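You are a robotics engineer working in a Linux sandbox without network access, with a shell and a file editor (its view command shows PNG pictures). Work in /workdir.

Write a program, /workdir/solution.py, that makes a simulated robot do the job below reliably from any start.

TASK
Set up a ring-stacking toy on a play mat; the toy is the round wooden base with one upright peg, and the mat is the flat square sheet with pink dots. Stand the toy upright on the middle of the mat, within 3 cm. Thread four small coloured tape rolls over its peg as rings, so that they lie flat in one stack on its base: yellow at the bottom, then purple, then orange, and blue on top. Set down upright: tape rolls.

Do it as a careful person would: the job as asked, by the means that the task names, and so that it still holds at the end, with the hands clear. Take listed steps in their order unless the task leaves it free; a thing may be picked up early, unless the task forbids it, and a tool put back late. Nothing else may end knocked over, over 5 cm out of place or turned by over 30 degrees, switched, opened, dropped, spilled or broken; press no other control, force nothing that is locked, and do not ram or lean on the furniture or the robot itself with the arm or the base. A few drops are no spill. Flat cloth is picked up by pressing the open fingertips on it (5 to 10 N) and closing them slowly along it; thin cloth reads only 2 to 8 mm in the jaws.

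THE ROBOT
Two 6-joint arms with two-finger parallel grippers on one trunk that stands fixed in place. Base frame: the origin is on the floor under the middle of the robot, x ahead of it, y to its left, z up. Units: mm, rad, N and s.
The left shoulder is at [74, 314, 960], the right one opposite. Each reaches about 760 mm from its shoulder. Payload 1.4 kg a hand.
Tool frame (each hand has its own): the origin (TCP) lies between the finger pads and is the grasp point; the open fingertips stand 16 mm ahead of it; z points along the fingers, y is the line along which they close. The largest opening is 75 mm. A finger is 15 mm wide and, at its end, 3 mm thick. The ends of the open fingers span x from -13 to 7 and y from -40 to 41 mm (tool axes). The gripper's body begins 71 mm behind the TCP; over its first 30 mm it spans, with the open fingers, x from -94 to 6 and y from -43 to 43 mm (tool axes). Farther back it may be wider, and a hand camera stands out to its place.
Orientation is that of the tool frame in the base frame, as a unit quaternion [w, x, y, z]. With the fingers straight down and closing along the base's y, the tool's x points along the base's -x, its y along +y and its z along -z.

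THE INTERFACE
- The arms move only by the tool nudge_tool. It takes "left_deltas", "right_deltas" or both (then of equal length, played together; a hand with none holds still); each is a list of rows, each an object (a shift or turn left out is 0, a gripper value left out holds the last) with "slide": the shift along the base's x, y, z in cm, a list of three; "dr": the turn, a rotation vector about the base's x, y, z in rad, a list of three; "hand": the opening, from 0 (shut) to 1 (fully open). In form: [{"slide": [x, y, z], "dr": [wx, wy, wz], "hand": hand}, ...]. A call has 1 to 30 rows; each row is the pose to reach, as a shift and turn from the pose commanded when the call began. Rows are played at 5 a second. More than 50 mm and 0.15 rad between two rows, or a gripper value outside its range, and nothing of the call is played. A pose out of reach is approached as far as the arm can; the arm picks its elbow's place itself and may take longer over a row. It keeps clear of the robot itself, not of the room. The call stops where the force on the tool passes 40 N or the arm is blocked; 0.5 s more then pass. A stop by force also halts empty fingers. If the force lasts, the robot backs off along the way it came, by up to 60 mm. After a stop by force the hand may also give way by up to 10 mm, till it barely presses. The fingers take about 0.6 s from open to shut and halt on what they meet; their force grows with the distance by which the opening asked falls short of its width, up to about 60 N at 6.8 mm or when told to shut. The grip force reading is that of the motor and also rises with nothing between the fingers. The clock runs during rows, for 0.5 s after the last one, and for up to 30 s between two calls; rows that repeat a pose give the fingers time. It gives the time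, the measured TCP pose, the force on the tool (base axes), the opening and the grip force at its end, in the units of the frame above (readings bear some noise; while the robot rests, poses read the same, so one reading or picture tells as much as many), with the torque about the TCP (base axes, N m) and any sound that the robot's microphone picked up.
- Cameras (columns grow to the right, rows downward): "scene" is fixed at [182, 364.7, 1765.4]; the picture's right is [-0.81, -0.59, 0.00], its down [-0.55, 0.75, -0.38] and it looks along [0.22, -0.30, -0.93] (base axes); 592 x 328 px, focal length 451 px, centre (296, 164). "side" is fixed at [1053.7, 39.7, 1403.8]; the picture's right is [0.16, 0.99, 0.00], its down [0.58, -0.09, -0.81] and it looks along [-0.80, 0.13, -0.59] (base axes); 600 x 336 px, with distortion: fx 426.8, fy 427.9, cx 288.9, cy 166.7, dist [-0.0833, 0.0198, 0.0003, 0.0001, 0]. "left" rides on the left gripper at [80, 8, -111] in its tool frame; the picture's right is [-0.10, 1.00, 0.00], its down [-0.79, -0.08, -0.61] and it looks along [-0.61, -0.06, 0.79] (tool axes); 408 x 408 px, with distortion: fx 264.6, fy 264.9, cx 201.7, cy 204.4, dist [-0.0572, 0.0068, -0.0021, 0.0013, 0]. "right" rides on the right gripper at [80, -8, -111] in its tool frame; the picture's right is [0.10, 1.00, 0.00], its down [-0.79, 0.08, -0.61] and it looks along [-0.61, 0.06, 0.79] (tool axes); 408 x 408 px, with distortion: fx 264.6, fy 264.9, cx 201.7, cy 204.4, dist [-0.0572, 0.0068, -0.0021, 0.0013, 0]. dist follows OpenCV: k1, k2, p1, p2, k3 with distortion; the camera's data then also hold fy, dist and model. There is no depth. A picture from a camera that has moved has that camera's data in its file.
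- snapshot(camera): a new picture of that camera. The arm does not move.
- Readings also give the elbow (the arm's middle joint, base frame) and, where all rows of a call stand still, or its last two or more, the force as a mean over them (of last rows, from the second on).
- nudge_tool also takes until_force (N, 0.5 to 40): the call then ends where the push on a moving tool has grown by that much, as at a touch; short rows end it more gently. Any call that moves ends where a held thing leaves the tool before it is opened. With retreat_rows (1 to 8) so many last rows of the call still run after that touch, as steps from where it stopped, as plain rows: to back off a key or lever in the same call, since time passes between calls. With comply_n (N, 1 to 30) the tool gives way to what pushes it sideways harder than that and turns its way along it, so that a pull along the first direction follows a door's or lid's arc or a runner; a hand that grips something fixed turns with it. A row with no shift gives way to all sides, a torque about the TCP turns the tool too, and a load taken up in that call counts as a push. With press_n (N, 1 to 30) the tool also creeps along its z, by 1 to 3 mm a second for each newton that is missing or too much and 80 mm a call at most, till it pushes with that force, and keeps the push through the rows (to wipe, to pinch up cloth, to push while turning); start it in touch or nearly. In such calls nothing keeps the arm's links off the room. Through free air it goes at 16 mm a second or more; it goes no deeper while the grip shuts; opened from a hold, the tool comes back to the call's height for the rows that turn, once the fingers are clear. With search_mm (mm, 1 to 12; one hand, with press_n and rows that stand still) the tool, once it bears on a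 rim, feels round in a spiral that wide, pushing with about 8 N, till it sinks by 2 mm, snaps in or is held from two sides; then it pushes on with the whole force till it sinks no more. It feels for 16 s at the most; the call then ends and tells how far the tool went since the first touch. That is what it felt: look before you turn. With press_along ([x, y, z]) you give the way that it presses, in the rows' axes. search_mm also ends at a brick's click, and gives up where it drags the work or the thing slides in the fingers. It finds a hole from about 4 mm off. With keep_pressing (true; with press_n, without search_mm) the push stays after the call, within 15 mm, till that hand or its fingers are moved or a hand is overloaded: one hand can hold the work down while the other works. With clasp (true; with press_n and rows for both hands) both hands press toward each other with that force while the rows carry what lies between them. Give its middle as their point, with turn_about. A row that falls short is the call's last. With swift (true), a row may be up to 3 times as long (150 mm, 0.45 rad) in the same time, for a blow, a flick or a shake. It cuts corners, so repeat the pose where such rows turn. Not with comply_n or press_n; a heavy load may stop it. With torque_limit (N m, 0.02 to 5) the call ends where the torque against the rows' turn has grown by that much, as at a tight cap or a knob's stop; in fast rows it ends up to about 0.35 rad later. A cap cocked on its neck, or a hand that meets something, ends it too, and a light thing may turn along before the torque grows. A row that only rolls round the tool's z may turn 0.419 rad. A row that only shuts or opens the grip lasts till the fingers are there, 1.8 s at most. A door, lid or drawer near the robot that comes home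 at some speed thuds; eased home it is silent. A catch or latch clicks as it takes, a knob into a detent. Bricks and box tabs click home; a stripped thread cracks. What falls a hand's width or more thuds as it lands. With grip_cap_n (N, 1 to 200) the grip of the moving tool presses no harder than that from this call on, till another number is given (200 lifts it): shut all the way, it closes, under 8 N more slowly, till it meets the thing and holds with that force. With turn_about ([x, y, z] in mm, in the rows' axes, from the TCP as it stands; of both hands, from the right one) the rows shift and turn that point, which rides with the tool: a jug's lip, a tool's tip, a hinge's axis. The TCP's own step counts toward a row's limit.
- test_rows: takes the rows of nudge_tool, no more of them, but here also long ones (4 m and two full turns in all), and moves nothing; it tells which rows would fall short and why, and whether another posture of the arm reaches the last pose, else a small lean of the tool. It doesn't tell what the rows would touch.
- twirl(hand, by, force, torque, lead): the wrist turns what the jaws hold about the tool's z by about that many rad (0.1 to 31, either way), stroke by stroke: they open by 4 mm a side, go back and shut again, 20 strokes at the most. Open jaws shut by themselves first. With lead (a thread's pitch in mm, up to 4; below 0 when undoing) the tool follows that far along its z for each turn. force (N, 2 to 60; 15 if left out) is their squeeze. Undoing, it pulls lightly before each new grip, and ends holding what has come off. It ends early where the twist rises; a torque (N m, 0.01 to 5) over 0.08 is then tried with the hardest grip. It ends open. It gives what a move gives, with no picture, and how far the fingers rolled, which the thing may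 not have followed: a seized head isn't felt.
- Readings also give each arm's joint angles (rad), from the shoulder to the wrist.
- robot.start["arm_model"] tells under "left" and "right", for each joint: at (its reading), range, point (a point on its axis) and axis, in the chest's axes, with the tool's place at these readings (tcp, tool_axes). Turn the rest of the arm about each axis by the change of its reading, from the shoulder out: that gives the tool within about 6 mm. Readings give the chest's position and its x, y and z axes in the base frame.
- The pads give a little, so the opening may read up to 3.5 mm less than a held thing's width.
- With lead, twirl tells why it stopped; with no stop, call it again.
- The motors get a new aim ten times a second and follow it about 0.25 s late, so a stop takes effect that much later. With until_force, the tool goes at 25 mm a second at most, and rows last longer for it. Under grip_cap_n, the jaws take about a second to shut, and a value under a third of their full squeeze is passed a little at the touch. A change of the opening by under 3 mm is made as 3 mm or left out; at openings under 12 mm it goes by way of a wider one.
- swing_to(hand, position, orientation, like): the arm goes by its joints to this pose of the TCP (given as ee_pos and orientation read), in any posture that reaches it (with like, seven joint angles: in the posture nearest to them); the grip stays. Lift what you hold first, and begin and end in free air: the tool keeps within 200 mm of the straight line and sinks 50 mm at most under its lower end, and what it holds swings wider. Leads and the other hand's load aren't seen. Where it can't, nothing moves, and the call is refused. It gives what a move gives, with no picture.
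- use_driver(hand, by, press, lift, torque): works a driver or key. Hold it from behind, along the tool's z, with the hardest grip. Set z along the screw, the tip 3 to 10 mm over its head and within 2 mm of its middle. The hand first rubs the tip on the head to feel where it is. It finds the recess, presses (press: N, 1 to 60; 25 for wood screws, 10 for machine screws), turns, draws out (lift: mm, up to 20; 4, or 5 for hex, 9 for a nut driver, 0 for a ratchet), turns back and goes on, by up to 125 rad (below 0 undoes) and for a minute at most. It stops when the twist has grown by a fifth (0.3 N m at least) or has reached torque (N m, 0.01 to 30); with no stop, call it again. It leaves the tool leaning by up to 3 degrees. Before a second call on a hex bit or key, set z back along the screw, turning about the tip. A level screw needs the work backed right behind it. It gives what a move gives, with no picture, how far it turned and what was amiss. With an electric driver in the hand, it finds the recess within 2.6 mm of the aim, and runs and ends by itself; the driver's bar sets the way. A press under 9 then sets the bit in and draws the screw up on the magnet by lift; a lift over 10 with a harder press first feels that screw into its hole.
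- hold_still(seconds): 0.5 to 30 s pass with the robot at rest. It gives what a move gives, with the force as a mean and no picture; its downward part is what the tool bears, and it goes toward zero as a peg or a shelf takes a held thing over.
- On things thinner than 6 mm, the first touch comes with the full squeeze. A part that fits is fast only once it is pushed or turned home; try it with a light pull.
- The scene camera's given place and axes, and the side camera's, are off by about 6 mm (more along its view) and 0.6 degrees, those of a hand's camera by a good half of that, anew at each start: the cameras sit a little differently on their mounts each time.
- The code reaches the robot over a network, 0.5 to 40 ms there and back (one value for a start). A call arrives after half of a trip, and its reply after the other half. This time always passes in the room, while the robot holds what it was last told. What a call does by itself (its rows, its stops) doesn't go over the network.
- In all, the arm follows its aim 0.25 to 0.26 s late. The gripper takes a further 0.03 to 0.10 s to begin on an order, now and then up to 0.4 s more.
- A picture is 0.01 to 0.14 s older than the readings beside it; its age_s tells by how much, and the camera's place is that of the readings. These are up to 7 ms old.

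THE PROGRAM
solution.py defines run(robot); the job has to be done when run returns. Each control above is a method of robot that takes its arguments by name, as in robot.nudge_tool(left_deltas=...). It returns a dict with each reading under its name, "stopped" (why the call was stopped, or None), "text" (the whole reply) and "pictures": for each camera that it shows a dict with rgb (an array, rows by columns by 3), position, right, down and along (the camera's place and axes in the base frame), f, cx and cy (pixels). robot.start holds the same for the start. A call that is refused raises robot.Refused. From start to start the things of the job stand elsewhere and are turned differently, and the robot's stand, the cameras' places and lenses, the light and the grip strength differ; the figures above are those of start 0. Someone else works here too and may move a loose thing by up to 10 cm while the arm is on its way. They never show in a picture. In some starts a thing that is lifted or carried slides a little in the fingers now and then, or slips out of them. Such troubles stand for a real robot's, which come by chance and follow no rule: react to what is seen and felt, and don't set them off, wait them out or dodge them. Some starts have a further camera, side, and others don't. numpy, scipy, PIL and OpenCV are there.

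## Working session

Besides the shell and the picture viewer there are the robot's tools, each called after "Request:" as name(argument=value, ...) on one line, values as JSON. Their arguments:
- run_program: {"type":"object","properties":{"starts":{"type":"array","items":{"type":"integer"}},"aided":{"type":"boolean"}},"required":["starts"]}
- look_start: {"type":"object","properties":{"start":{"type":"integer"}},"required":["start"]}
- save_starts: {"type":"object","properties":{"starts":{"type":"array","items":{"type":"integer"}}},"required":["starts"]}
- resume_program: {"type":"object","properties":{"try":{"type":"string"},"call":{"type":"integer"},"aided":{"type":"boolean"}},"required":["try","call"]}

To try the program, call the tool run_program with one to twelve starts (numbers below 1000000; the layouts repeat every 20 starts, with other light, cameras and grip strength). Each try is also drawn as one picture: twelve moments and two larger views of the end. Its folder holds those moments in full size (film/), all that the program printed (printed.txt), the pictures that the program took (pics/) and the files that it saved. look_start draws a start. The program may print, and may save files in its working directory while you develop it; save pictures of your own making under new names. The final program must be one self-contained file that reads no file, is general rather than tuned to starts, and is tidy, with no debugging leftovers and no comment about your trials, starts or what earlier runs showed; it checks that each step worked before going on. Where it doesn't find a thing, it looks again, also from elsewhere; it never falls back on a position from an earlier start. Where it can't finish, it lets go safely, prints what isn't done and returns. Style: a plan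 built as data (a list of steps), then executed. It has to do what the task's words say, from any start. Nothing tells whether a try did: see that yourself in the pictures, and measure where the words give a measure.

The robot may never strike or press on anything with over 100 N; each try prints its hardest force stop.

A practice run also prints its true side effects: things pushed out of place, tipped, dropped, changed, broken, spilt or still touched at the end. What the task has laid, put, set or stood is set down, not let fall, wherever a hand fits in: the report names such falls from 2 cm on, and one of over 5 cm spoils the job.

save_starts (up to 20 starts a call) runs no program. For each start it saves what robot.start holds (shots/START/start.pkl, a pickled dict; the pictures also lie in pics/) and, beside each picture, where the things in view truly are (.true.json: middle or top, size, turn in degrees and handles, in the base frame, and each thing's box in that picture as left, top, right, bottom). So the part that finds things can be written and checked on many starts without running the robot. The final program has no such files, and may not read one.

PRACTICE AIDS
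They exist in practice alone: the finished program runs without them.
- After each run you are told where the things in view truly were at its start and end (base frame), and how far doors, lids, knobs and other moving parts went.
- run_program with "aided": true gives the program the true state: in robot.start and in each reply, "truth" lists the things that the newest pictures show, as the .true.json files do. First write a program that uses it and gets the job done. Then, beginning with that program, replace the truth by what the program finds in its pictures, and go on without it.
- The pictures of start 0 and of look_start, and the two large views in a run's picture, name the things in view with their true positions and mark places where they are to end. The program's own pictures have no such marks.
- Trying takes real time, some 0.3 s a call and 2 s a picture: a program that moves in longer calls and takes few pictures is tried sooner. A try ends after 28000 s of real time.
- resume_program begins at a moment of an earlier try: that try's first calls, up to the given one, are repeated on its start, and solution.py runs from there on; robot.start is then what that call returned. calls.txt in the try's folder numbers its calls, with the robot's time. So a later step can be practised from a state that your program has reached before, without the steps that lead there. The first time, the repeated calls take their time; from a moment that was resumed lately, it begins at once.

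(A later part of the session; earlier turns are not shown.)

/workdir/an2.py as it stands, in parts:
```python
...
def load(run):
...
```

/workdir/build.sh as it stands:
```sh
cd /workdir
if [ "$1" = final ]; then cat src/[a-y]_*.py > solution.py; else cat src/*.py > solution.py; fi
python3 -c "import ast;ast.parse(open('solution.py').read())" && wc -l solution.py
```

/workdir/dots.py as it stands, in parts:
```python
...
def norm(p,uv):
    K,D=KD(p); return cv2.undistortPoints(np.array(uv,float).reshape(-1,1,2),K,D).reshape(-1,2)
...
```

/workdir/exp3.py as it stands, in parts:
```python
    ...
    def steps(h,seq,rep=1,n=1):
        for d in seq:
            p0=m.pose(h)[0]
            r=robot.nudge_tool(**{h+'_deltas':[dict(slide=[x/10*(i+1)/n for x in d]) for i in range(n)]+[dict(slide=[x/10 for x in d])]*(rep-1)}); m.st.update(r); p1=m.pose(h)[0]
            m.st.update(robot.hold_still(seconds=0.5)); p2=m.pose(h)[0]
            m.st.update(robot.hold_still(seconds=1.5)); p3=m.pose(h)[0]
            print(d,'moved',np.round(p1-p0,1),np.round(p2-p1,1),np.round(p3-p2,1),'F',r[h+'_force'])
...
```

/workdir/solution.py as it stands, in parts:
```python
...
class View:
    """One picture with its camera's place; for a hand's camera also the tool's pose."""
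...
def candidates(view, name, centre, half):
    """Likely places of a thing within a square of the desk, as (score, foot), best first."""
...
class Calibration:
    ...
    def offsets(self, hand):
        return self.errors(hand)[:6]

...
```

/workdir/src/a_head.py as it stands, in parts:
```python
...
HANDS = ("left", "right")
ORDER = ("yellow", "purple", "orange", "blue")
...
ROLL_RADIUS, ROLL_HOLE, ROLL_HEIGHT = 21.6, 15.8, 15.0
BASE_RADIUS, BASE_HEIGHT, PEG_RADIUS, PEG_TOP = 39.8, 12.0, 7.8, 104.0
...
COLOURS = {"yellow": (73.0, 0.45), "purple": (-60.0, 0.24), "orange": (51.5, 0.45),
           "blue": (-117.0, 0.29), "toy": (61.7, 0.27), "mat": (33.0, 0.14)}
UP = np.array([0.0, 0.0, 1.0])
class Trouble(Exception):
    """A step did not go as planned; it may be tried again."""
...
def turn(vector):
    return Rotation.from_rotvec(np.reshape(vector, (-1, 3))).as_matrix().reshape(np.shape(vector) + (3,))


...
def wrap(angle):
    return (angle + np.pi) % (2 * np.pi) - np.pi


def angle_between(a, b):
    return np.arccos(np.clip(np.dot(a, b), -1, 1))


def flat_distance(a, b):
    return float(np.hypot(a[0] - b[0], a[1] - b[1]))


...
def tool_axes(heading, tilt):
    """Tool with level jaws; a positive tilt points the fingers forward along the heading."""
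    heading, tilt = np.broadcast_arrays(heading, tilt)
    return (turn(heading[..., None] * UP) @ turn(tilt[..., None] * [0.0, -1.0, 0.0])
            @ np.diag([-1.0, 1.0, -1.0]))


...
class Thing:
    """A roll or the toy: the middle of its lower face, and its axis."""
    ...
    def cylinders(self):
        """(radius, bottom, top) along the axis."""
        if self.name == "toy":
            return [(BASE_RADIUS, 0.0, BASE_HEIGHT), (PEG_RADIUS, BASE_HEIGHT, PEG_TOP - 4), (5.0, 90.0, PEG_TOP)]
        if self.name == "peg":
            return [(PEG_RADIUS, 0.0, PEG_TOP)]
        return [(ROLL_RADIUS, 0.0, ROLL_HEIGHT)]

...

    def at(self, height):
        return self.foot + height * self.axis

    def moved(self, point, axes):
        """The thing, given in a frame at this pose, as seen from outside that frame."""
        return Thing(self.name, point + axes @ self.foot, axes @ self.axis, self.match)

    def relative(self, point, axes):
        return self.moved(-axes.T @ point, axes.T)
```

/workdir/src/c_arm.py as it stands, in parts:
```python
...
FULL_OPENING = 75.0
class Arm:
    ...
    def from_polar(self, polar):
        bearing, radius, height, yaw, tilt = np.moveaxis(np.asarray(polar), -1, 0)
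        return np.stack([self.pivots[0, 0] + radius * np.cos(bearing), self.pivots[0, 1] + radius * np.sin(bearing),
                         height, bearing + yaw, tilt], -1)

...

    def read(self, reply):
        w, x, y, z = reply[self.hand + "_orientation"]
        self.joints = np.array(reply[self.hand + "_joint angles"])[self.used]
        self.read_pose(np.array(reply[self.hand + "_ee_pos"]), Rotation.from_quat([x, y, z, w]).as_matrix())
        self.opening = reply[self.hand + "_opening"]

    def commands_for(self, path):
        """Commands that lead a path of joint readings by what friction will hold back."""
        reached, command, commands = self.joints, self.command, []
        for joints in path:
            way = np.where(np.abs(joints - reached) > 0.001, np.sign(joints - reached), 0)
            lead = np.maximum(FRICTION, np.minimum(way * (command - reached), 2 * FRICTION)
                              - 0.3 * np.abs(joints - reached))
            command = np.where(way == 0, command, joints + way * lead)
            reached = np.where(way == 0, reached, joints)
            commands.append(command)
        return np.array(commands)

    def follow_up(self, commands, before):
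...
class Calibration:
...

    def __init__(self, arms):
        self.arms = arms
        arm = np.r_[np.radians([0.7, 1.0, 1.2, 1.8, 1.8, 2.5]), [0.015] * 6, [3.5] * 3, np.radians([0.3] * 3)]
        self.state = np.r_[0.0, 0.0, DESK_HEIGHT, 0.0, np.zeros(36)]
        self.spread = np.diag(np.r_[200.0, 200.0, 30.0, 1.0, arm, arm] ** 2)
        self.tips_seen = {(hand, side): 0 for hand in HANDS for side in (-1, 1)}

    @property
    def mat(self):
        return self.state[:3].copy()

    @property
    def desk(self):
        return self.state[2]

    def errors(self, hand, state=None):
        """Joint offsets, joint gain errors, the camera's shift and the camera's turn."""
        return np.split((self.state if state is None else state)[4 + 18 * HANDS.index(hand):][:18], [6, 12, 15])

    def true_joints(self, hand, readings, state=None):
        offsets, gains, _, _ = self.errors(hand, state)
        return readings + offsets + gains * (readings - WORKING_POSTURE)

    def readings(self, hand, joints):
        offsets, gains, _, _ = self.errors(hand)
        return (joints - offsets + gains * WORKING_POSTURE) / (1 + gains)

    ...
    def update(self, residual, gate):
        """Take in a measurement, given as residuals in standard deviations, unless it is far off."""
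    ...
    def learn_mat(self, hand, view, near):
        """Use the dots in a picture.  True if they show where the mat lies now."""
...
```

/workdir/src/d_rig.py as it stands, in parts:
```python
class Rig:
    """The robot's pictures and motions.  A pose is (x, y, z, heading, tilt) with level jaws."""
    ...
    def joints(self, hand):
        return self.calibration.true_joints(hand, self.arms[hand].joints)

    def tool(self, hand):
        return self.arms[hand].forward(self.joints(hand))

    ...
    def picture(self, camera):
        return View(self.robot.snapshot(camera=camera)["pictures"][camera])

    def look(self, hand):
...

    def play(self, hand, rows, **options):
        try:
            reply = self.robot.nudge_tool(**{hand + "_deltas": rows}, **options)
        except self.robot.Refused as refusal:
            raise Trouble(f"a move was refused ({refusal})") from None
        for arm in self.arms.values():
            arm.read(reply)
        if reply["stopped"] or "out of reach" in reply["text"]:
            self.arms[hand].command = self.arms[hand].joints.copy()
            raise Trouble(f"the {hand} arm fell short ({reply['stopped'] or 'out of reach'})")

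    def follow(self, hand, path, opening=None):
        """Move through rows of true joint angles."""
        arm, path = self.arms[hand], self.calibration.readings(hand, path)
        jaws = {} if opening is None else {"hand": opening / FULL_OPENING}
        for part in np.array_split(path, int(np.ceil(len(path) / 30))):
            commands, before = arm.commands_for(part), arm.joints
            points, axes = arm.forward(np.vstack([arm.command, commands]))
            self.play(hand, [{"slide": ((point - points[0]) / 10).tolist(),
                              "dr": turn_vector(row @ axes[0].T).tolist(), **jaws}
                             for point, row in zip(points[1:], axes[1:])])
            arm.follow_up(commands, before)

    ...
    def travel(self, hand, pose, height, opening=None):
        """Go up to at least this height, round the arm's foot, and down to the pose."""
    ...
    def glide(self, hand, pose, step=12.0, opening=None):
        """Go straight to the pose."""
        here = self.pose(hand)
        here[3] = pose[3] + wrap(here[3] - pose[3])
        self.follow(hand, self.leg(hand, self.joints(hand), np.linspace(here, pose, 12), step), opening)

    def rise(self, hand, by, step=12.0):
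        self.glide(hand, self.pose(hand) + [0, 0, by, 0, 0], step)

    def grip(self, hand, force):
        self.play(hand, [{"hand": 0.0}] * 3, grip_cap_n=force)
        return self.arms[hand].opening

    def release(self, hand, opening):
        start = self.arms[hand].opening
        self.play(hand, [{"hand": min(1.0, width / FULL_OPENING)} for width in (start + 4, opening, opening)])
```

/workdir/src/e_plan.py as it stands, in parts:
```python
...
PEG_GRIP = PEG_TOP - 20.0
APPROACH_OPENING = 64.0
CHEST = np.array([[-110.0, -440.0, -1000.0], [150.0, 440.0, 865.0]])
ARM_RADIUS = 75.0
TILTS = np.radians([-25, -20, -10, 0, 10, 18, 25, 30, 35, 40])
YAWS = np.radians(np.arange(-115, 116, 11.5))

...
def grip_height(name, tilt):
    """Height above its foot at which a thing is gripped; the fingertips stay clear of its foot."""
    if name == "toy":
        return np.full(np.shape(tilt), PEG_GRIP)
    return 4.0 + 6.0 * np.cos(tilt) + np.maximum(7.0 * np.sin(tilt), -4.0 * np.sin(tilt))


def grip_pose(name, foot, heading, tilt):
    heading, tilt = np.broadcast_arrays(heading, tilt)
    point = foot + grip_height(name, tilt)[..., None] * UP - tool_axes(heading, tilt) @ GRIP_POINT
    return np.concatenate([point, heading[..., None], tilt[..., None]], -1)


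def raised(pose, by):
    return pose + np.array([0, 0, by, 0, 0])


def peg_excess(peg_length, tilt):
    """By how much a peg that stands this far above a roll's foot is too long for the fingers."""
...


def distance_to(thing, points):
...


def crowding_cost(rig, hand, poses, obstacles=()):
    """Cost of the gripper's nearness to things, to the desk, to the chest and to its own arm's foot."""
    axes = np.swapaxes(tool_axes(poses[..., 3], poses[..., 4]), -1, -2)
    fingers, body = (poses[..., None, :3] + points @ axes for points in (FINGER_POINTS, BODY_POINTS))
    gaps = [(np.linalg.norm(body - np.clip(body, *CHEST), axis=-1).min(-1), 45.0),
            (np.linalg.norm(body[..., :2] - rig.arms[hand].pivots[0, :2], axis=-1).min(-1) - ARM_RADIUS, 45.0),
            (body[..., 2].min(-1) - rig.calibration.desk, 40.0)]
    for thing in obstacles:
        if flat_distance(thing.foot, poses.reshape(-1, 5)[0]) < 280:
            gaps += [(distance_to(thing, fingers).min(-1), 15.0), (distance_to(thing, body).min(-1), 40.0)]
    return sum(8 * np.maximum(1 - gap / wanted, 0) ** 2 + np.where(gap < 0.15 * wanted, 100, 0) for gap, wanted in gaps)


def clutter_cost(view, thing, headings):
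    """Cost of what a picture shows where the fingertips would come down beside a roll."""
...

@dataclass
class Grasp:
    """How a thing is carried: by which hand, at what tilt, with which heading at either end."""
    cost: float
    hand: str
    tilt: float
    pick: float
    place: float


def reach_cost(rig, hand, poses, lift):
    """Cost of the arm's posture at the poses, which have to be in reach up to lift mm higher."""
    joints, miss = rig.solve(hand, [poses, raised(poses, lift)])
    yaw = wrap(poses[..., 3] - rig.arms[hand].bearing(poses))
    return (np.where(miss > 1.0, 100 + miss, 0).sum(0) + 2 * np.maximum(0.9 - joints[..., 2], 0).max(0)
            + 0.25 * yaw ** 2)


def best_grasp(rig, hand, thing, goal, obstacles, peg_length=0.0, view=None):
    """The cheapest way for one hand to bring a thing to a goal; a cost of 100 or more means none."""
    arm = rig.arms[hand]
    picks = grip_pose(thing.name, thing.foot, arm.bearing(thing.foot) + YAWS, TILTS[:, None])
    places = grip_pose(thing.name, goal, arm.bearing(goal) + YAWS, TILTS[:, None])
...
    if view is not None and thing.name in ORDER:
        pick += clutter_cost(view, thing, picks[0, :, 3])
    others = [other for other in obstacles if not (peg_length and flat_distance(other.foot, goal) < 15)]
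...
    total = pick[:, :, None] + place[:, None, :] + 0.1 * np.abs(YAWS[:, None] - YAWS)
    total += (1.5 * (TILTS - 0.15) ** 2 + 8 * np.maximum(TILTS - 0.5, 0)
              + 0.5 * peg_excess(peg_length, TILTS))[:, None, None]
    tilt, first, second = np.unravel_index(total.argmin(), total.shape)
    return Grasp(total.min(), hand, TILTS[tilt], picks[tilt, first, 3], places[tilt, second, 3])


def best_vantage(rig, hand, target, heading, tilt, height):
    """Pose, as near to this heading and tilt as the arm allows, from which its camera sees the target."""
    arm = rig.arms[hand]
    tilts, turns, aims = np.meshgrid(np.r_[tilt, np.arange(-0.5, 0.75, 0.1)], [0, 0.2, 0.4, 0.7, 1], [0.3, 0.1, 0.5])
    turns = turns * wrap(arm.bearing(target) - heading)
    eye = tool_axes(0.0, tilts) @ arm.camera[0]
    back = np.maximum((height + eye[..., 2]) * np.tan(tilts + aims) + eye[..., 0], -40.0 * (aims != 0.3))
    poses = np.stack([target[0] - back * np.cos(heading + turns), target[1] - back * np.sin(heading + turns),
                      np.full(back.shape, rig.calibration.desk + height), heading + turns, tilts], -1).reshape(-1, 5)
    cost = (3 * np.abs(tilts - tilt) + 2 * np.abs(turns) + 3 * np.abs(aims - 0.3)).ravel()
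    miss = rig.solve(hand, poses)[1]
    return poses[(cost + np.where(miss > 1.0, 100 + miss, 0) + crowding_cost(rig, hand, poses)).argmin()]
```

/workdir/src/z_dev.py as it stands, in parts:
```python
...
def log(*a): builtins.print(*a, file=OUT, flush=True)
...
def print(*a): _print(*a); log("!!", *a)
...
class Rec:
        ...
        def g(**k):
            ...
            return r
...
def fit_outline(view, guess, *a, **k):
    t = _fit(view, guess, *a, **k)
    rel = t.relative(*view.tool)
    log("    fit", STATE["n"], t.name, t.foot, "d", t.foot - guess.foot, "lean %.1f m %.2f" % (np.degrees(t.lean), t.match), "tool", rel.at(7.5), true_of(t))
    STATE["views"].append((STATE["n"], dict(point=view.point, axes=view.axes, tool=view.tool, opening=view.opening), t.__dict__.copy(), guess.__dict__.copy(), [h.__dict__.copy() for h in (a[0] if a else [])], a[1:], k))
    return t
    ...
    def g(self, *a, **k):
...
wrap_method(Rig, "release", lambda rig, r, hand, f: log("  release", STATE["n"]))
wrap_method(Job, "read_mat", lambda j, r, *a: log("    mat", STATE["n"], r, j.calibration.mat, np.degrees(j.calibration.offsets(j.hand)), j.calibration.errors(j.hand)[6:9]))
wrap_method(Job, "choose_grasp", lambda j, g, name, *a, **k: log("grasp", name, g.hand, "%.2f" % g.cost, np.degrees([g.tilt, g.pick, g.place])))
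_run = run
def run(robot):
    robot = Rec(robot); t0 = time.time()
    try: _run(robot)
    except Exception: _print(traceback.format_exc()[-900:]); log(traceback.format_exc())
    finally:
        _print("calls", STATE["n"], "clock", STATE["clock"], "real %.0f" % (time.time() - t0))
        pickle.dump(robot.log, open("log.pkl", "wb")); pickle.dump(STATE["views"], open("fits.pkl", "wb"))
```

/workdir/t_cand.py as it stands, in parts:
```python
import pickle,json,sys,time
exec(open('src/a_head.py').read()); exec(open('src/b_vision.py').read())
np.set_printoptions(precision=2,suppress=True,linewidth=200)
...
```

```bash
cd /workdir && python3 - <<'E'
def sub(f,a,b):
    s=open(f).read(); assert s.count(a)==1,(f,a,s.count(a)); open(f,'w').write(s.replace(a,b))
def between(f,a,b,new):
    s=open(f).read(); i=s.index(a); j=s.index(b,i) if b else len(s); open(f,'w').write(s[:i]+new+s[j:])
h='src/a_head.py'
sub(h,'''    def at(self, height):''','''    @property
    def lowest(self):
        """Height of its lowest point."""
        radius, _, height = self.cylinders[0]
        return min(self.foot[2], self.at(height)[2]) - radius * np.sin(self.lean)

    @property
    def level_foot(self):
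        """Where its foot would be if it stood upright round the same middle."""
        return self.middle - self.cylinders[0][2] / 2 * UP

    def at(self, height):''')
e='src/e_plan.py'
sub(e,'np.maximum(7.0 * np.sin(tilt), -4.0 * np.sin(tilt))','7.0 * np.abs(np.sin(tilt))')
between(e,'@dataclass\nclass Grasp','def reach_cost','''@dataclass
class Grasp:
    """How a thing is carried: by which hand, at what tilt, with which heading at either end."""
    name: str
    cost: float
    hand: str
    tilt: float
    pick: float
    place: float


''')
between(e,'def best_grasp','def best_vantage','''def best_grasp(rig, hand, thing, goal, obstacles, peg_length=0.0, view=None, shunned=()):
    """The cheapest way for one hand to bring a thing to a goal, unlike the shunned grasps if it can."""
    arm = rig.arms[hand]
    picks = grip_pose(thing.name, thing.level_foot, arm.bearing(thing.foot) + YAWS, TILTS[:, None])
    places = grip_pose(thing.name, goal, arm.bearing(goal) + YAWS, TILTS[:, None])
    headings = picks[0, :, 3]
    pick = reach_cost(rig, hand, picks, 45.0) + crowding_cost(rig, hand, picks, obstacles)
    pick += 50 * (tool_axes(headings, 0.0)[..., 1] @ thing.axis) ** 2
    if view is not None and thing.name in ORDER:
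        pick += clutter_cost(view, thing, headings)
    for grasp in shunned:
        if (grasp.name, grasp.hand) == (thing.name, hand):
            pick += 0.7 * np.exp(-((TILTS[:, None] - grasp.tilt) / 0.2) ** 2 - (wrap(headings - grasp.pick) / 0.4) ** 2)
    others = [other for other in obstacles if not (peg_length and flat_distance(other.foot, goal) < 15)]
    place = reach_cost(rig, hand, places, max(peg_length + 25.0, 45.0)) + crowding_cost(rig, hand, places, others)
    total = pick[:, :, None] + place[:, None, :] + 0.1 * np.abs(YAWS[:, None] - YAWS)
    total += (1.5 * (TILTS - 0.15) ** 2 + 8 * np.maximum(TILTS - 0.5, 0)
              + 0.5 * peg_excess(peg_length, TILTS))[:, None, None]
    tilt, first, second = np.unravel_index(total.argmin(), total.shape)
    return Grasp(thing.name, total.min(), hand, TILTS[tilt], headings[first], places[tilt, second, 3])


''')
sub(e,'''ARM_RADIUS = 75.0
''','''ARM_RADIUS = 75.0
IMPOSSIBLE = 100.0                           # the cost of what cannot be done
''')
s=open(e).read().replace('wanted, 100, 0)','wanted, IMPOSSIBLE, 0)').replace('100 + miss','IMPOSSIBLE + miss'); open(e,'w').write(s)
d='src/d_rig.py'
between(d,'    def play(','    def follow(','''    def read(self, reply):
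        for arm in self.arms.values():
            arm.read(reply)

    def pause(self, seconds):
        self.read(self.robot.hold_still(seconds=seconds))

    def play(self, hand, rows, **options):
        try:
            reply = self.robot.nudge_tool(**{hand + "_deltas": rows}, **options)
        except self.robot.Refused as refusal:
            raise Trouble(f"a move was refused ({refusal})") from None
        self.read(reply)
        if reply["stopped"] or "out of reach" in reply["text"]:
            self.arms[hand].command = self.arms[hand].joints.copy()
            raise Trouble(f"the {hand} arm fell short ({reply['stopped'] or 'out of reach'})")

''')
E
cat > src/f_job.py <<'E'


# ----------------------------------------------------------------------------------------- job

GOOD_MATCH = 0.73
SAFE_HEIGHT = PEG_TOP + 40.0     # of the tool above the desk while it travels
TOY_LIFT = 38.0
MAT_TOLERANCE = 18.0
ASKEW = np.radians(9.0)
REACH = 700.0
ATTEMPTS = 8


@dataclass
class Load:
    """What the working hand holds: the thing in the tool frame, and where it stood."""
    thing: Thing
    origin: np.ndarray
    width: float


class Job:
    """What is known about the desk, and the actions on it."""

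    def __init__(self, robot):
        self.rig = Rig(robot)
        self.calibration = self.rig.calibration
        self.fixed_cameras = [name for name in robot.start["pictures"] if name not in HANDS]
        self.things, self.stack, self.vacated, self.shunned = {}, [], [], []
        self.calibrated, self.parked = set(), set()
        self.hand = self.load = self.grasp = None
        self.mat_found = self.toy_checked = False
        self.survey([View(robot.start["pictures"][name]) for name in self.fixed_cameras])

    # What is where.

    def on_desk(self, point):
        return np.r_[point[:2], self.calibration.desk]

    def seat(self, level):
        """Foot of the ring at this level of the stack."""
        return self.things["toy"].foot + (BASE_HEIGHT + level * ROLL_HEIGHT) * UP

    def nearest_hand(self, place):
        return min(HANDS, key=lambda hand: flat_distance(place, self.rig.arms[hand].pivots[0]))

    def obstacles(self, name):
        skipped = ["mat", name] + (self.stack if name == "toy" else []) + ([self.load.thing.name] if self.load else [])
        return [thing for other, thing in self.things.items() if other not in skipped]

    def rings_on(self, toy):
        """The stack as it would lie on the toy at this pose."""
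        return [Thing(name, self.things[name].foot + toy.foot - self.things["toy"].foot) for name in self.stack]

    def note(self, thing):
        if thing.name == "toy":
            self.things.update({ring.name: ring for ring in self.rings_on(thing)})
        self.things[thing.name] = thing

    def free_places(self, name):
        """Places for a roll: where things have been taken from, and the corners of the mat."""
        corners = self.calibration.mat + turn((self.calibration.mat_turn + np.pi / 4 + np.arange(4) * np.pi / 2)[:, None]
                                              * UP) @ [88.0, 0.0, 0.0]
        return [place for place in self.vacated + list(corners) if flat_distance(place, self.calibration.mat) > 80
                and all(distance_to(other, place + 5 * UP) > ROLL_RADIUS + 8 for other in self.obstacles(name))]

    # Looking.

    def sightings(self, views, name):
        """Likely places of a thing that are within the arms' reach, best first."""
        found = [c for view in views for c in candidates(view, name, self.on_desk([380.0, 0.0]), 680.0)]
        found = [(score, foot) for score, foot in found if score > 0.3
                 and flat_distance(foot, self.rig.arms[self.nearest_hand(foot)].pivots[0]) < REACH
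                 and (not self.mat_found or flat_distance(foot, self.calibration.mat) < 560)]
        return sorted(found, key=lambda c: -c[0])

    def survey(self, views):
        for name in COLOURS:
            found = self.sightings(views, name)
            if found and found[0][0] > 0.45:
                self.things[name] = Thing(name, found[0][1])

    def wide_views(self):
        """Pictures of the desk: from the fixed cameras, then from each hand as it turns on the spot."""
        self.park_both()
        yield [self.rig.picture(camera) for camera in self.fixed_cameras]
        for side, hand in zip((1, -1), HANDS):
            for bearing, yaw, tilt in ((-0.5, 0.0, 0.1), (0.0, 0.5, 0.1), (-0.5, -1.3, -0.1), (0.3, 1.5, -0.1)):
                self.take_up(hand)
                self.go(self.rig.arms[hand].from_polar([side * bearing, 300.0, self.calibration.desk + 270, side * yaw, tilt]))
                yield [self.rig.look(hand)]

    def likely_places(self, name):
        if name in self.things:
            yield self.things[name].foot
        tried = []
        for views in self.wide_views():
            for _, foot in self.sightings(views, name)[:2]:
                if all(flat_distance(foot, other) > 60 for other in tried):
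                    tried.append(foot)
                    yield foot

    def look_from(self, target, heading, tilt, height=SAFE_HEIGHT, opening=None):
        self.go(best_vantage(self.rig, self.hand, target, heading, tilt, height), opening)
        return self.rig.look(self.hand)

    def overlook(self, target, yaw=0.0, tilt=-0.2):
        """A picture of the target from high up."""
        return self.look_from(target, self.rig.arms[self.hand].bearing(target) + yaw, tilt, SAFE_HEIGHT + 40, FULL_OPENING)

    def search(self, name):
        recognise = self.read_mat if name == "mat" else lambda view, near: self.spot(view, name, near)
        for place in self.likely_places(name):
            self.take_up(self.nearest_hand(place))
            for _ in range(3):
                view = self.overlook(place)
                if recognise(view, self.on_desk(place)):
                    return
                found = candidates(view, name, self.on_desk(place), 220.0)
                if not found or flat_distance(found[0][1], place) < 25:
                    break
                place = found[0][1]
        if name != "toy" or not self.stack:
            self.things.pop(name, None)
        raise Trouble(f"cannot find {name}")

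    def read_mat(self, view, near):
        seen = self.calibration.learn_mat(self.hand, view, near)
        self.calibration.place(self.hand, view)
        if seen:
            self.things["mat"] = Thing("mat", self.calibration.mat)
        return seen

    def measure(self, view, guess):
        """Fit a thing that is not held, from a rough guess: upright, unless it clearly leans."""
        hidden = self.obstacles(guess.name) + ([self.load.thing.moved(*view.tool)] if self.load else [])
        thing = guess
        for _ in range(3):
            start = Thing(guess.name, thing.level_foot)
            thing = fit_outline(view, start, hidden + (self.rings_on(start) if guess.name == "toy" else []))
            if flat_distance(thing.foot, start.foot) < 6 or thing.match < 0.3:
                break
        thing.axis = UP
        if guess.name in ORDER and thing.match > 0.4:
            leaning = fit_outline(view, guess if guess.lean > ASKEW else thing, hidden, (15.0, 15.0, 10.0), 0.4)
            if leaning.lean > ASKEW and leaning.match > thing.match + 0.02:
                return leaning
        return thing

    def spot(self, view, name, near=None):
        """Measure a thing that lies on the desk, near where it was; None if it is not there."""
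        known = self.things.get(name)
        guesses = [known] if known is not None and known.match else []
        near = self.on_desk(known.foot if near is None else near)
        guesses += [Thing(name, foot) for _, foot in candidates(view, name, near, 150.0)[:2]]
        for guess in guesses:
            thing = self.measure(view, guess)
            if thing.match > GOOD_MATCH and -15 < thing.lowest - self.calibration.desk < 25:
                self.note(thing)
                return thing
        return None

    def spot_neighbours(self, view, name, around):
        """Bring up to date the loose rolls, other than the named one, that may lie around a place."""
        for other in ORDER:
            known = self.things.get(other)
            if other not in self.stack + [name] and (known is None or flat_distance(known.foot, around) < 260):
                self.spot(view, other, around)

    def spot_ring(self, view, level):
        """Whether the roll for this level lies flat in its place on the peg."""
        seat = self.seat(level)
        ring = fit_outline(view, Thing(ORDER[level], seat), [Thing("peg", seat + 2 * UP)], (8.0, 8.0, 0.5), 0.01)
        if ring.match < GOOD_MATCH - 0.08 or flat_distance(ring.foot, seat) > 12:
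            return False
        self.note(Thing(ring.name, np.r_[ring.foot[:2], seat[2]], UP, ring.match))
        return True

    def still_holding(self):
        return abs(self.rig.arms[self.hand].opening - self.load.width) < 6

    def spot_load(self, view):
        """Measure how the held thing lies in the fingers now; returns its pose."""
        guess = self.load.thing.moved(*view.tool)
        if not self.still_holding():
            raise Trouble(f"{guess.name} has left the fingers")
        if guess.name == "toy":
            hidden = self.rings_on(guess)
        else:
            hidden = [self.things["toy"]] if guess.name in ("yellow", "orange") and "toy" in self.things else []
        thing = fit_outline(view, guess, hidden, (4.0, 4.0, 4.0), 0.08)
        if np.linalg.norm(thing.middle - guess.middle) > 3:
            thing = fit_outline(view, thing, hidden, (4.0, 4.0, 4.0), 0.08)
        if thing.match < GOOD_MATCH - 0.08:
            raise Trouble(f"{thing.name} does not sit well in the fingers")
        self.load.thing = thing.relative(*view.tool)
        return thing

    # Moving.

    def go(self, pose, opening=None, height=SAFE_HEIGHT):
        self.rig.travel(self.hand, pose, self.calibration.desk + height, opening)

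    def park(self, hand):
        if hand not in self.parked:
            side, height = (1 if hand == "left" else -1), self.calibration.desk + 260
            self.rig.travel(hand, self.rig.arms[hand].from_polar([side * 0.8, 250.0, height, 0.0, 0.0]), height - 60)
            self.parked.add(hand)

    def park_both(self):
        for hand in HANDS:
            self.park(hand)

    def take_up(self, hand):
        """Make this the working hand, with the other one out of its way."""
        self.park(HANDS[hand == "left"])
        self.parked.discard(hand)
        self.hand = hand
        if self.mat_found and hand not in self.calibrated:
            self.calibrate()

    def calibrate(self):
        """Read the mat from three sides.  What was measured before follows the corrected mat."""
        good, before = 0, self.calibration.mat
        for yaw, tilt in ((0.0, 0.45), (1.2, -0.2), (-1.2, -0.2), (0.5, 0.1), (-0.5, 0.1)):
            good += self.read_mat(self.overlook(self.calibration.mat, yaw, tilt), self.calibration.mat)
            if good == 3:
                break
        if good < 2:
            self.mat_found = False
            raise Trouble("the mat is not where it was")
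        self.calibrated.add(self.hand)
        shift = self.calibration.mat - before
        if np.linalg.norm(shift) < 30:
            for thing in self.obstacles("mat"):
                thing.foot = thing.foot + shift * (thing.match > 0 or thing.name in self.stack)
            self.vacated = [place + shift for place in self.vacated]

    def choose_grasp(self, thing, goal, peg_length=0.0, view=None):
        grasps = [best_grasp(self.rig, hand, thing, goal, self.obstacles(thing.name), peg_length, view, self.shunned)
                  for hand in HANDS]
        return min(grasps, key=lambda grasp: grasp.cost + 0.4 * (grasp.hand != self.hand))

    def pick(self, name, goal, peg_length=0.0):
        """Take a thing in a way that suits its goal, and lift it a little.  False if there is no such way.

        goal is a function, as the goal's place gets known better while the hand looks around.
        """
        view = None
        for _ in range(7):
            if name not in self.things:
                self.search(name)
            thing = self.things[name]
            self.grasp = self.choose_grasp(thing, goal(), peg_length, view)
            if view is not None and (self.grasp.cost >= IMPOSSIBLE or peg_length and thing.lean > ASKEW):
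                return False
            if view is not None and self.grasp.hand == self.hand and self.close_in(name):
                return True
            self.take_up(self.grasp.hand if self.grasp.cost < IMPOSSIBLE else self.nearest_hand(thing.foot))
            heading = self.grasp.pick if self.grasp.hand == self.hand else self.rig.arms[self.hand].bearing(thing.foot)
            view = self.look_from(self.things[name].foot, heading, min(self.grasp.tilt, 0.5), opening=APPROACH_OPENING)
            if self.spot(view, name):
                self.spot_neighbours(view, name, self.things[name].foot)
            else:
                view = None
                self.search(name)
        raise Trouble(f"{name} keeps moving")

    def close_in(self, name):
        """Go down round a thing and grip it.  False if it turns out to lie otherwise."""
        def pose():
            return grip_pose(name, self.things[name].level_foot, self.grasp.pick, self.grasp.tilt)

        planned = self.things[name]
        self.go(raised(pose(), 45.0), APPROACH_OPENING)
        for height in (45.0, 0.0, 0.0):
            thing = self.spot(self.rig.look(self.hand), name)
            if not thing or flat_distance(thing.middle, planned.middle) > 9 or thing.lean > planned.lean + ASKEW:
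                return False
            miss = self.rig.pose(self.hand) - pose()
            if np.hypot(*miss[:2]) < 3.0 and abs(miss[2]) < 2.0:
                break
            if height and np.hypot(*miss[:2]) > 4:
                self.rig.glide(self.hand, raised(pose(), 35.0))
            self.rig.glide(self.hand, pose())
        if np.abs(self.rig.pose(self.hand) - pose())[:3].max() > 6:
            raise Trouble(f"the fingers cannot get round {name}")
        width = self.rig.grip(self.hand, 30.0 if name == "toy" else 20.0)
        if abs(width + 1.0 - 2 * (PEG_RADIUS if name == "toy" else ROLL_RADIUS)) > 5:
            raise Trouble(f"the fingers missed {name}")
        held = thing.relative(*self.rig.tool(self.hand))
        held.foot[1] -= held.at(PEG_GRIP if name == "toy" else ROLL_HEIGHT / 2)[1]
        self.load = Load(held, np.r_[thing.middle[:2], thing.lowest], width)
        if thing.lean < ASKEW and thing.lowest < self.calibration.desk + 8:
            self.vacated.append(self.load.origin)
        self.rig.rise(self.hand, 18.0)
        self.spot_load(self.rig.look(self.hand))
        return True

    def carry_pose(self, place, heading=None):
        """Pose at which the held thing is centred over a place, with its lowest point at that height."""
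        heading = self.grasp.place if heading is None else heading
        held = self.load.thing.moved(np.zeros(3), tool_axes(heading, self.grasp.tilt))
        return np.r_[place - np.r_[held.middle[:2], held.lowest], heading, self.grasp.tilt]

    def carry(self, place, heading=None):
        """Bring the held thing over a place and look at it; the toy travels low, a roll above the peg."""
        pose = self.carry_pose(place + TOY_LIFT * UP, heading)
        self.go(pose, height=pose[2] - self.calibration.desk if self.load.thing.name == "toy" else SAFE_HEIGHT)
        view = self.rig.look(self.hand)
        self.spot_load(view)
        return view

    def lower(self, pose):
        """Go slowly down to a pose; returns by how much the hand stays above it."""
        for _ in range(2):
            self.rig.glide(self.hand, pose, 5.0)
            lag = self.rig.pose(self.hand)[2] - pose[2]
            if not 2.5 < lag < 8.0:
                break
        return lag

    def let_go(self):
        thing = self.load.thing.moved(*self.rig.tool(self.hand))
        self.note(Thing(thing.name, np.r_[thing.middle[:2], thing.lowest], UP, thing.match))
        self.load = None
        self.rig.release(self.hand, APPROACH_OPENING)
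        self.lift_clear()

    def lift_clear(self):
        pose = self.rig.pose(self.hand)
        if pose[2] < self.calibration.desk + SAFE_HEIGHT - 10:
            self.rig.glide(self.hand, raised(pose, self.calibration.desk + SAFE_HEIGHT - pose[2]), 16.0)

    def move_aside(self, name, goal=None, peg_length=0.0):
        """Lay a roll flat on a free place, if a goal is given one from which it can be brought there."""
        def cost(place):
            onward = 0.0 if goal is None else self.choose_grasp(Thing(name, place), goal, peg_length).cost
            return self.choose_grasp(self.things[name], place).cost + onward

        places = [place for place in self.free_places(name) if flat_distance(place, self.things[name].foot) > 40]
        place = min(places, key=cost, default=None)
        if place is None or not self.pick(name, lambda: place):
            raise Trouble(f"there is no way to take {name}")
        self.carry(place)
        self.lower(self.carry_pose(place - UP))
        self.let_go()

    def recover(self):
        """Get back to empty fingers above the desk: what is still held is set down where it was."""
        if self.grasp:
            self.shunned.append(self.grasp)
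        if self.load:
            self.rig.pause(0.5)
            if not self.still_holding():
                self.note(Thing(self.load.thing.name, self.on_desk(self.rig.pose(self.hand))))
                self.load = None
        if self.load:
            name, origin = self.load.thing.name, self.load.origin
            places = [origin] if name == "toy" else self.free_places(name) or [origin]
            place = min(places, key=lambda place: flat_distance(place, origin))
            heading = self.grasp.pick + self.rig.arms[self.hand].bearing(place) - self.rig.arms[self.hand].bearing(origin)
            pose = self.carry_pose(place, heading)
            self.go(raised(pose, 20.0), height=SAFE_HEIGHT)
            self.lower(pose)
            self.let_go()
        elif self.hand:
            if self.rig.arms[self.hand].opening < APPROACH_OPENING - 5:
                self.rig.release(self.hand, APPROACH_OPENING)
            self.lift_clear()
        self.grasp = None

    # The steps.

    def find_mat(self):
        self.search("mat")
        self.mat_found = True

    def toy_stands_on_mat(self):
        return self.toy_checked and flat_distance(self.things["toy"].foot, self.calibration.mat) < MAT_TOLERANCE

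    def inspect(self, view=None):
        """See where the mat lies and where the toy stands; returns the picture that shows the toy."""
        self.toy_checked = False
        if view is None or not (self.read_mat(view, self.calibration.mat) and self.spot(view, "toy")):
            self.take_up(self.hand)
            view = self.overlook(self.calibration.mat)
            if not self.read_mat(view, self.calibration.mat):
                self.find_mat()
                view = self.overlook(self.calibration.mat)
            if not self.spot(view, "toy"):
                self.search("toy")
                view = self.overlook(self.things["toy"].foot)
        self.toy_checked = True
        return view

    def stand_toy(self):
        if "toy" in self.things and flat_distance(self.things["toy"].foot, self.calibration.mat) < 60:
            self.inspect()
            if self.toy_stands_on_mat():
                return
        self.toy_checked = False
        for thing in self.obstacles("toy"):
            if flat_distance(thing.foot, self.calibration.mat) < BASE_RADIUS + ROLL_RADIUS + 12:
                self.move_aside(thing.name)
        if not self.pick("toy", lambda: self.calibration.mat):
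            raise Trouble("there is no way to take the toy")
        for _ in range(3):
            middle = self.calibration.mat
            self.read_mat(self.carry(middle), middle)
            if flat_distance(middle, self.calibration.mat) < 8:
                break
        if self.lower(self.carry_pose(self.calibration.mat - UP)) > 8:
            raise Trouble("the toy does not go down")
        self.let_go()
        self.inspect()

    def confirm_ring(self, view):
        """Add the next roll to the stack if it is seen to lie there."""
        for yaw in (0.0, 0.7, None):
            if self.spot_ring(view, len(self.stack)):
                self.stack.append(ORDER[len(self.stack)])
                return True
            if yaw is not None:
                view = self.overlook(self.things["toy"].foot, yaw)
                self.spot(view, "toy")
        return False

    def aim_at_peg(self, view):
        """Measure the held roll and the toy; returns how far the roll is from the peg's axis."""
        roll = self.spot_load(view)
        if not self.spot(view, "toy") or not self.toy_stands_on_mat():
            self.toy_checked = False
            raise Trouble("the toy is not where it was")
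        if angle_between(tool_axes(0.0, self.grasp.tilt) @ self.load.thing.axis, UP) > 2 * ASKEW:
            raise Trouble(f"{roll.name} has turned in the fingers")
        return flat_distance(roll.middle, self.things["toy"].foot)

    def thread(self, name):
        level, known = len(self.stack), self.things.get(name)
        peg_length = PEG_TOP - BASE_HEIGHT - level * ROLL_HEIGHT

        def pose(height):
            return self.carry_pose(self.seat(level) + height * UP)

        if (known is None or flat_distance(known.foot, self.seat(level)) < 60) and self.confirm_ring(self.inspect()):
            return
        if not self.pick(name, lambda: self.seat(level), peg_length):
            self.move_aside(name, self.seat(level), peg_length)
            return
        self.aim_at_peg(self.look_from(self.seat(level), self.grasp.place, self.grasp.tilt))
        for height in (20, 12, 12, 12):
            self.rig.glide(self.hand, pose(peg_length + height), 10.0)
            if self.aim_at_peg(self.rig.look(self.hand)) < 3.5:
                break
        else:
            raise Trouble(f"{name} does not come to rest over the peg")
        for height in np.linspace(peg_length + 2, 8, 2 + int(peg_length / 35)):
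            self.rig.glide(self.hand, pose(height), 6.0)
            if self.rig.pose(self.hand)[2] - pose(height)[2] > 9:
                raise Trouble(f"{name} catches on the peg")
        if self.lower(pose(float(peg_excess(peg_length, self.grasp.tilt)) - 1.0)) > 8:
            raise Trouble(f"{name} does not go down")
        self.let_go()
        if not self.confirm_ring(self.inspect(self.look_from(self.seat(level), self.grasp.place, self.grasp.tilt))):
            raise Trouble(f"{name} is not seen on the stack")


@dataclass
class Step:
    """One step of the job: what it is, how it is done, and how to tell that it holds."""
    words: str
    action: object
    holds: object
    attempts: int = 0


def make_plan(job):
    plan = [Step("find the mat", job.find_mat, lambda: job.mat_found),
            Step("stand the toy on the middle of the mat", job.stand_toy, job.toy_stands_on_mat)]
    return plan + [Step(f"thread the {name} roll over the peg", lambda name=name: job.thread(name),
                        lambda name=name: name in job.stack) for name in ORDER]


def attempt(words, action, times=1):
    for _ in range(times):
        try:
            action()
            return True
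        except (Trouble, ValueError, cv2.error) as trouble:
            print(f"Trouble with '{words}': {trouble}.")
    return False


def run(robot):
    """Do the first step that does not hold, again and again, till all of them hold."""
    job = Job(robot)
    plan = make_plan(job)
    while True:
        step = next((step for step in plan if not step.holds()), None)
        if step is None or step.attempts == ATTEMPTS:
            break
        step.attempts += 1
        if not attempt(step.words, step.action) and not attempt("let go safely", job.recover, 4):
            break
    attempt("clear the hands", job.park_both, 2)
    undone = [step.words for step in plan if not step.holds()]
    print("Not done: " + "; ".join(undone) + "." if undone else "Done.")
E
python3 - <<'E'
def sub(f,a,b):
    s=open(f).read(); assert s.count(a)==1,(f,a,s.count(a)); open(f,'w').write(s.replace(a,b))
sub('/workdir/src/c_arm.py','''    def errors(self''','''    @property
    def mat_turn(self):
        return self.state[3]

    def errors(self''')
z='/workdir/src/z_dev.py'
sub(z,'np.degrees(j.calibration.offsets(j.hand)), j.calibration.errors(j.hand)[6:9])','np.degrees(j.calibration.errors(j.hand)[0]), j.calibration.errors(j.hand)[2])')
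sub(z,'lambda j, g, name, *a, **k: log("grasp", name,','lambda j, g, *a, **k: log("grasp", g.name,')
sub(z,'''    rel = t.relative(*view.tool)
''','''    rel = t.relative(*view.tool)
    if len(a) > 2 and a[2] == 0.4 and t.lean < ASKEW: return t
''')
sub(z,'except Exception: _print','except BaseException: _print')
sub(z,'> 420','> 500')
E
sh build.sh; python3 -m pyflakes solution.py 2>/dev/null | head
```

```text
1529 solution.py
```

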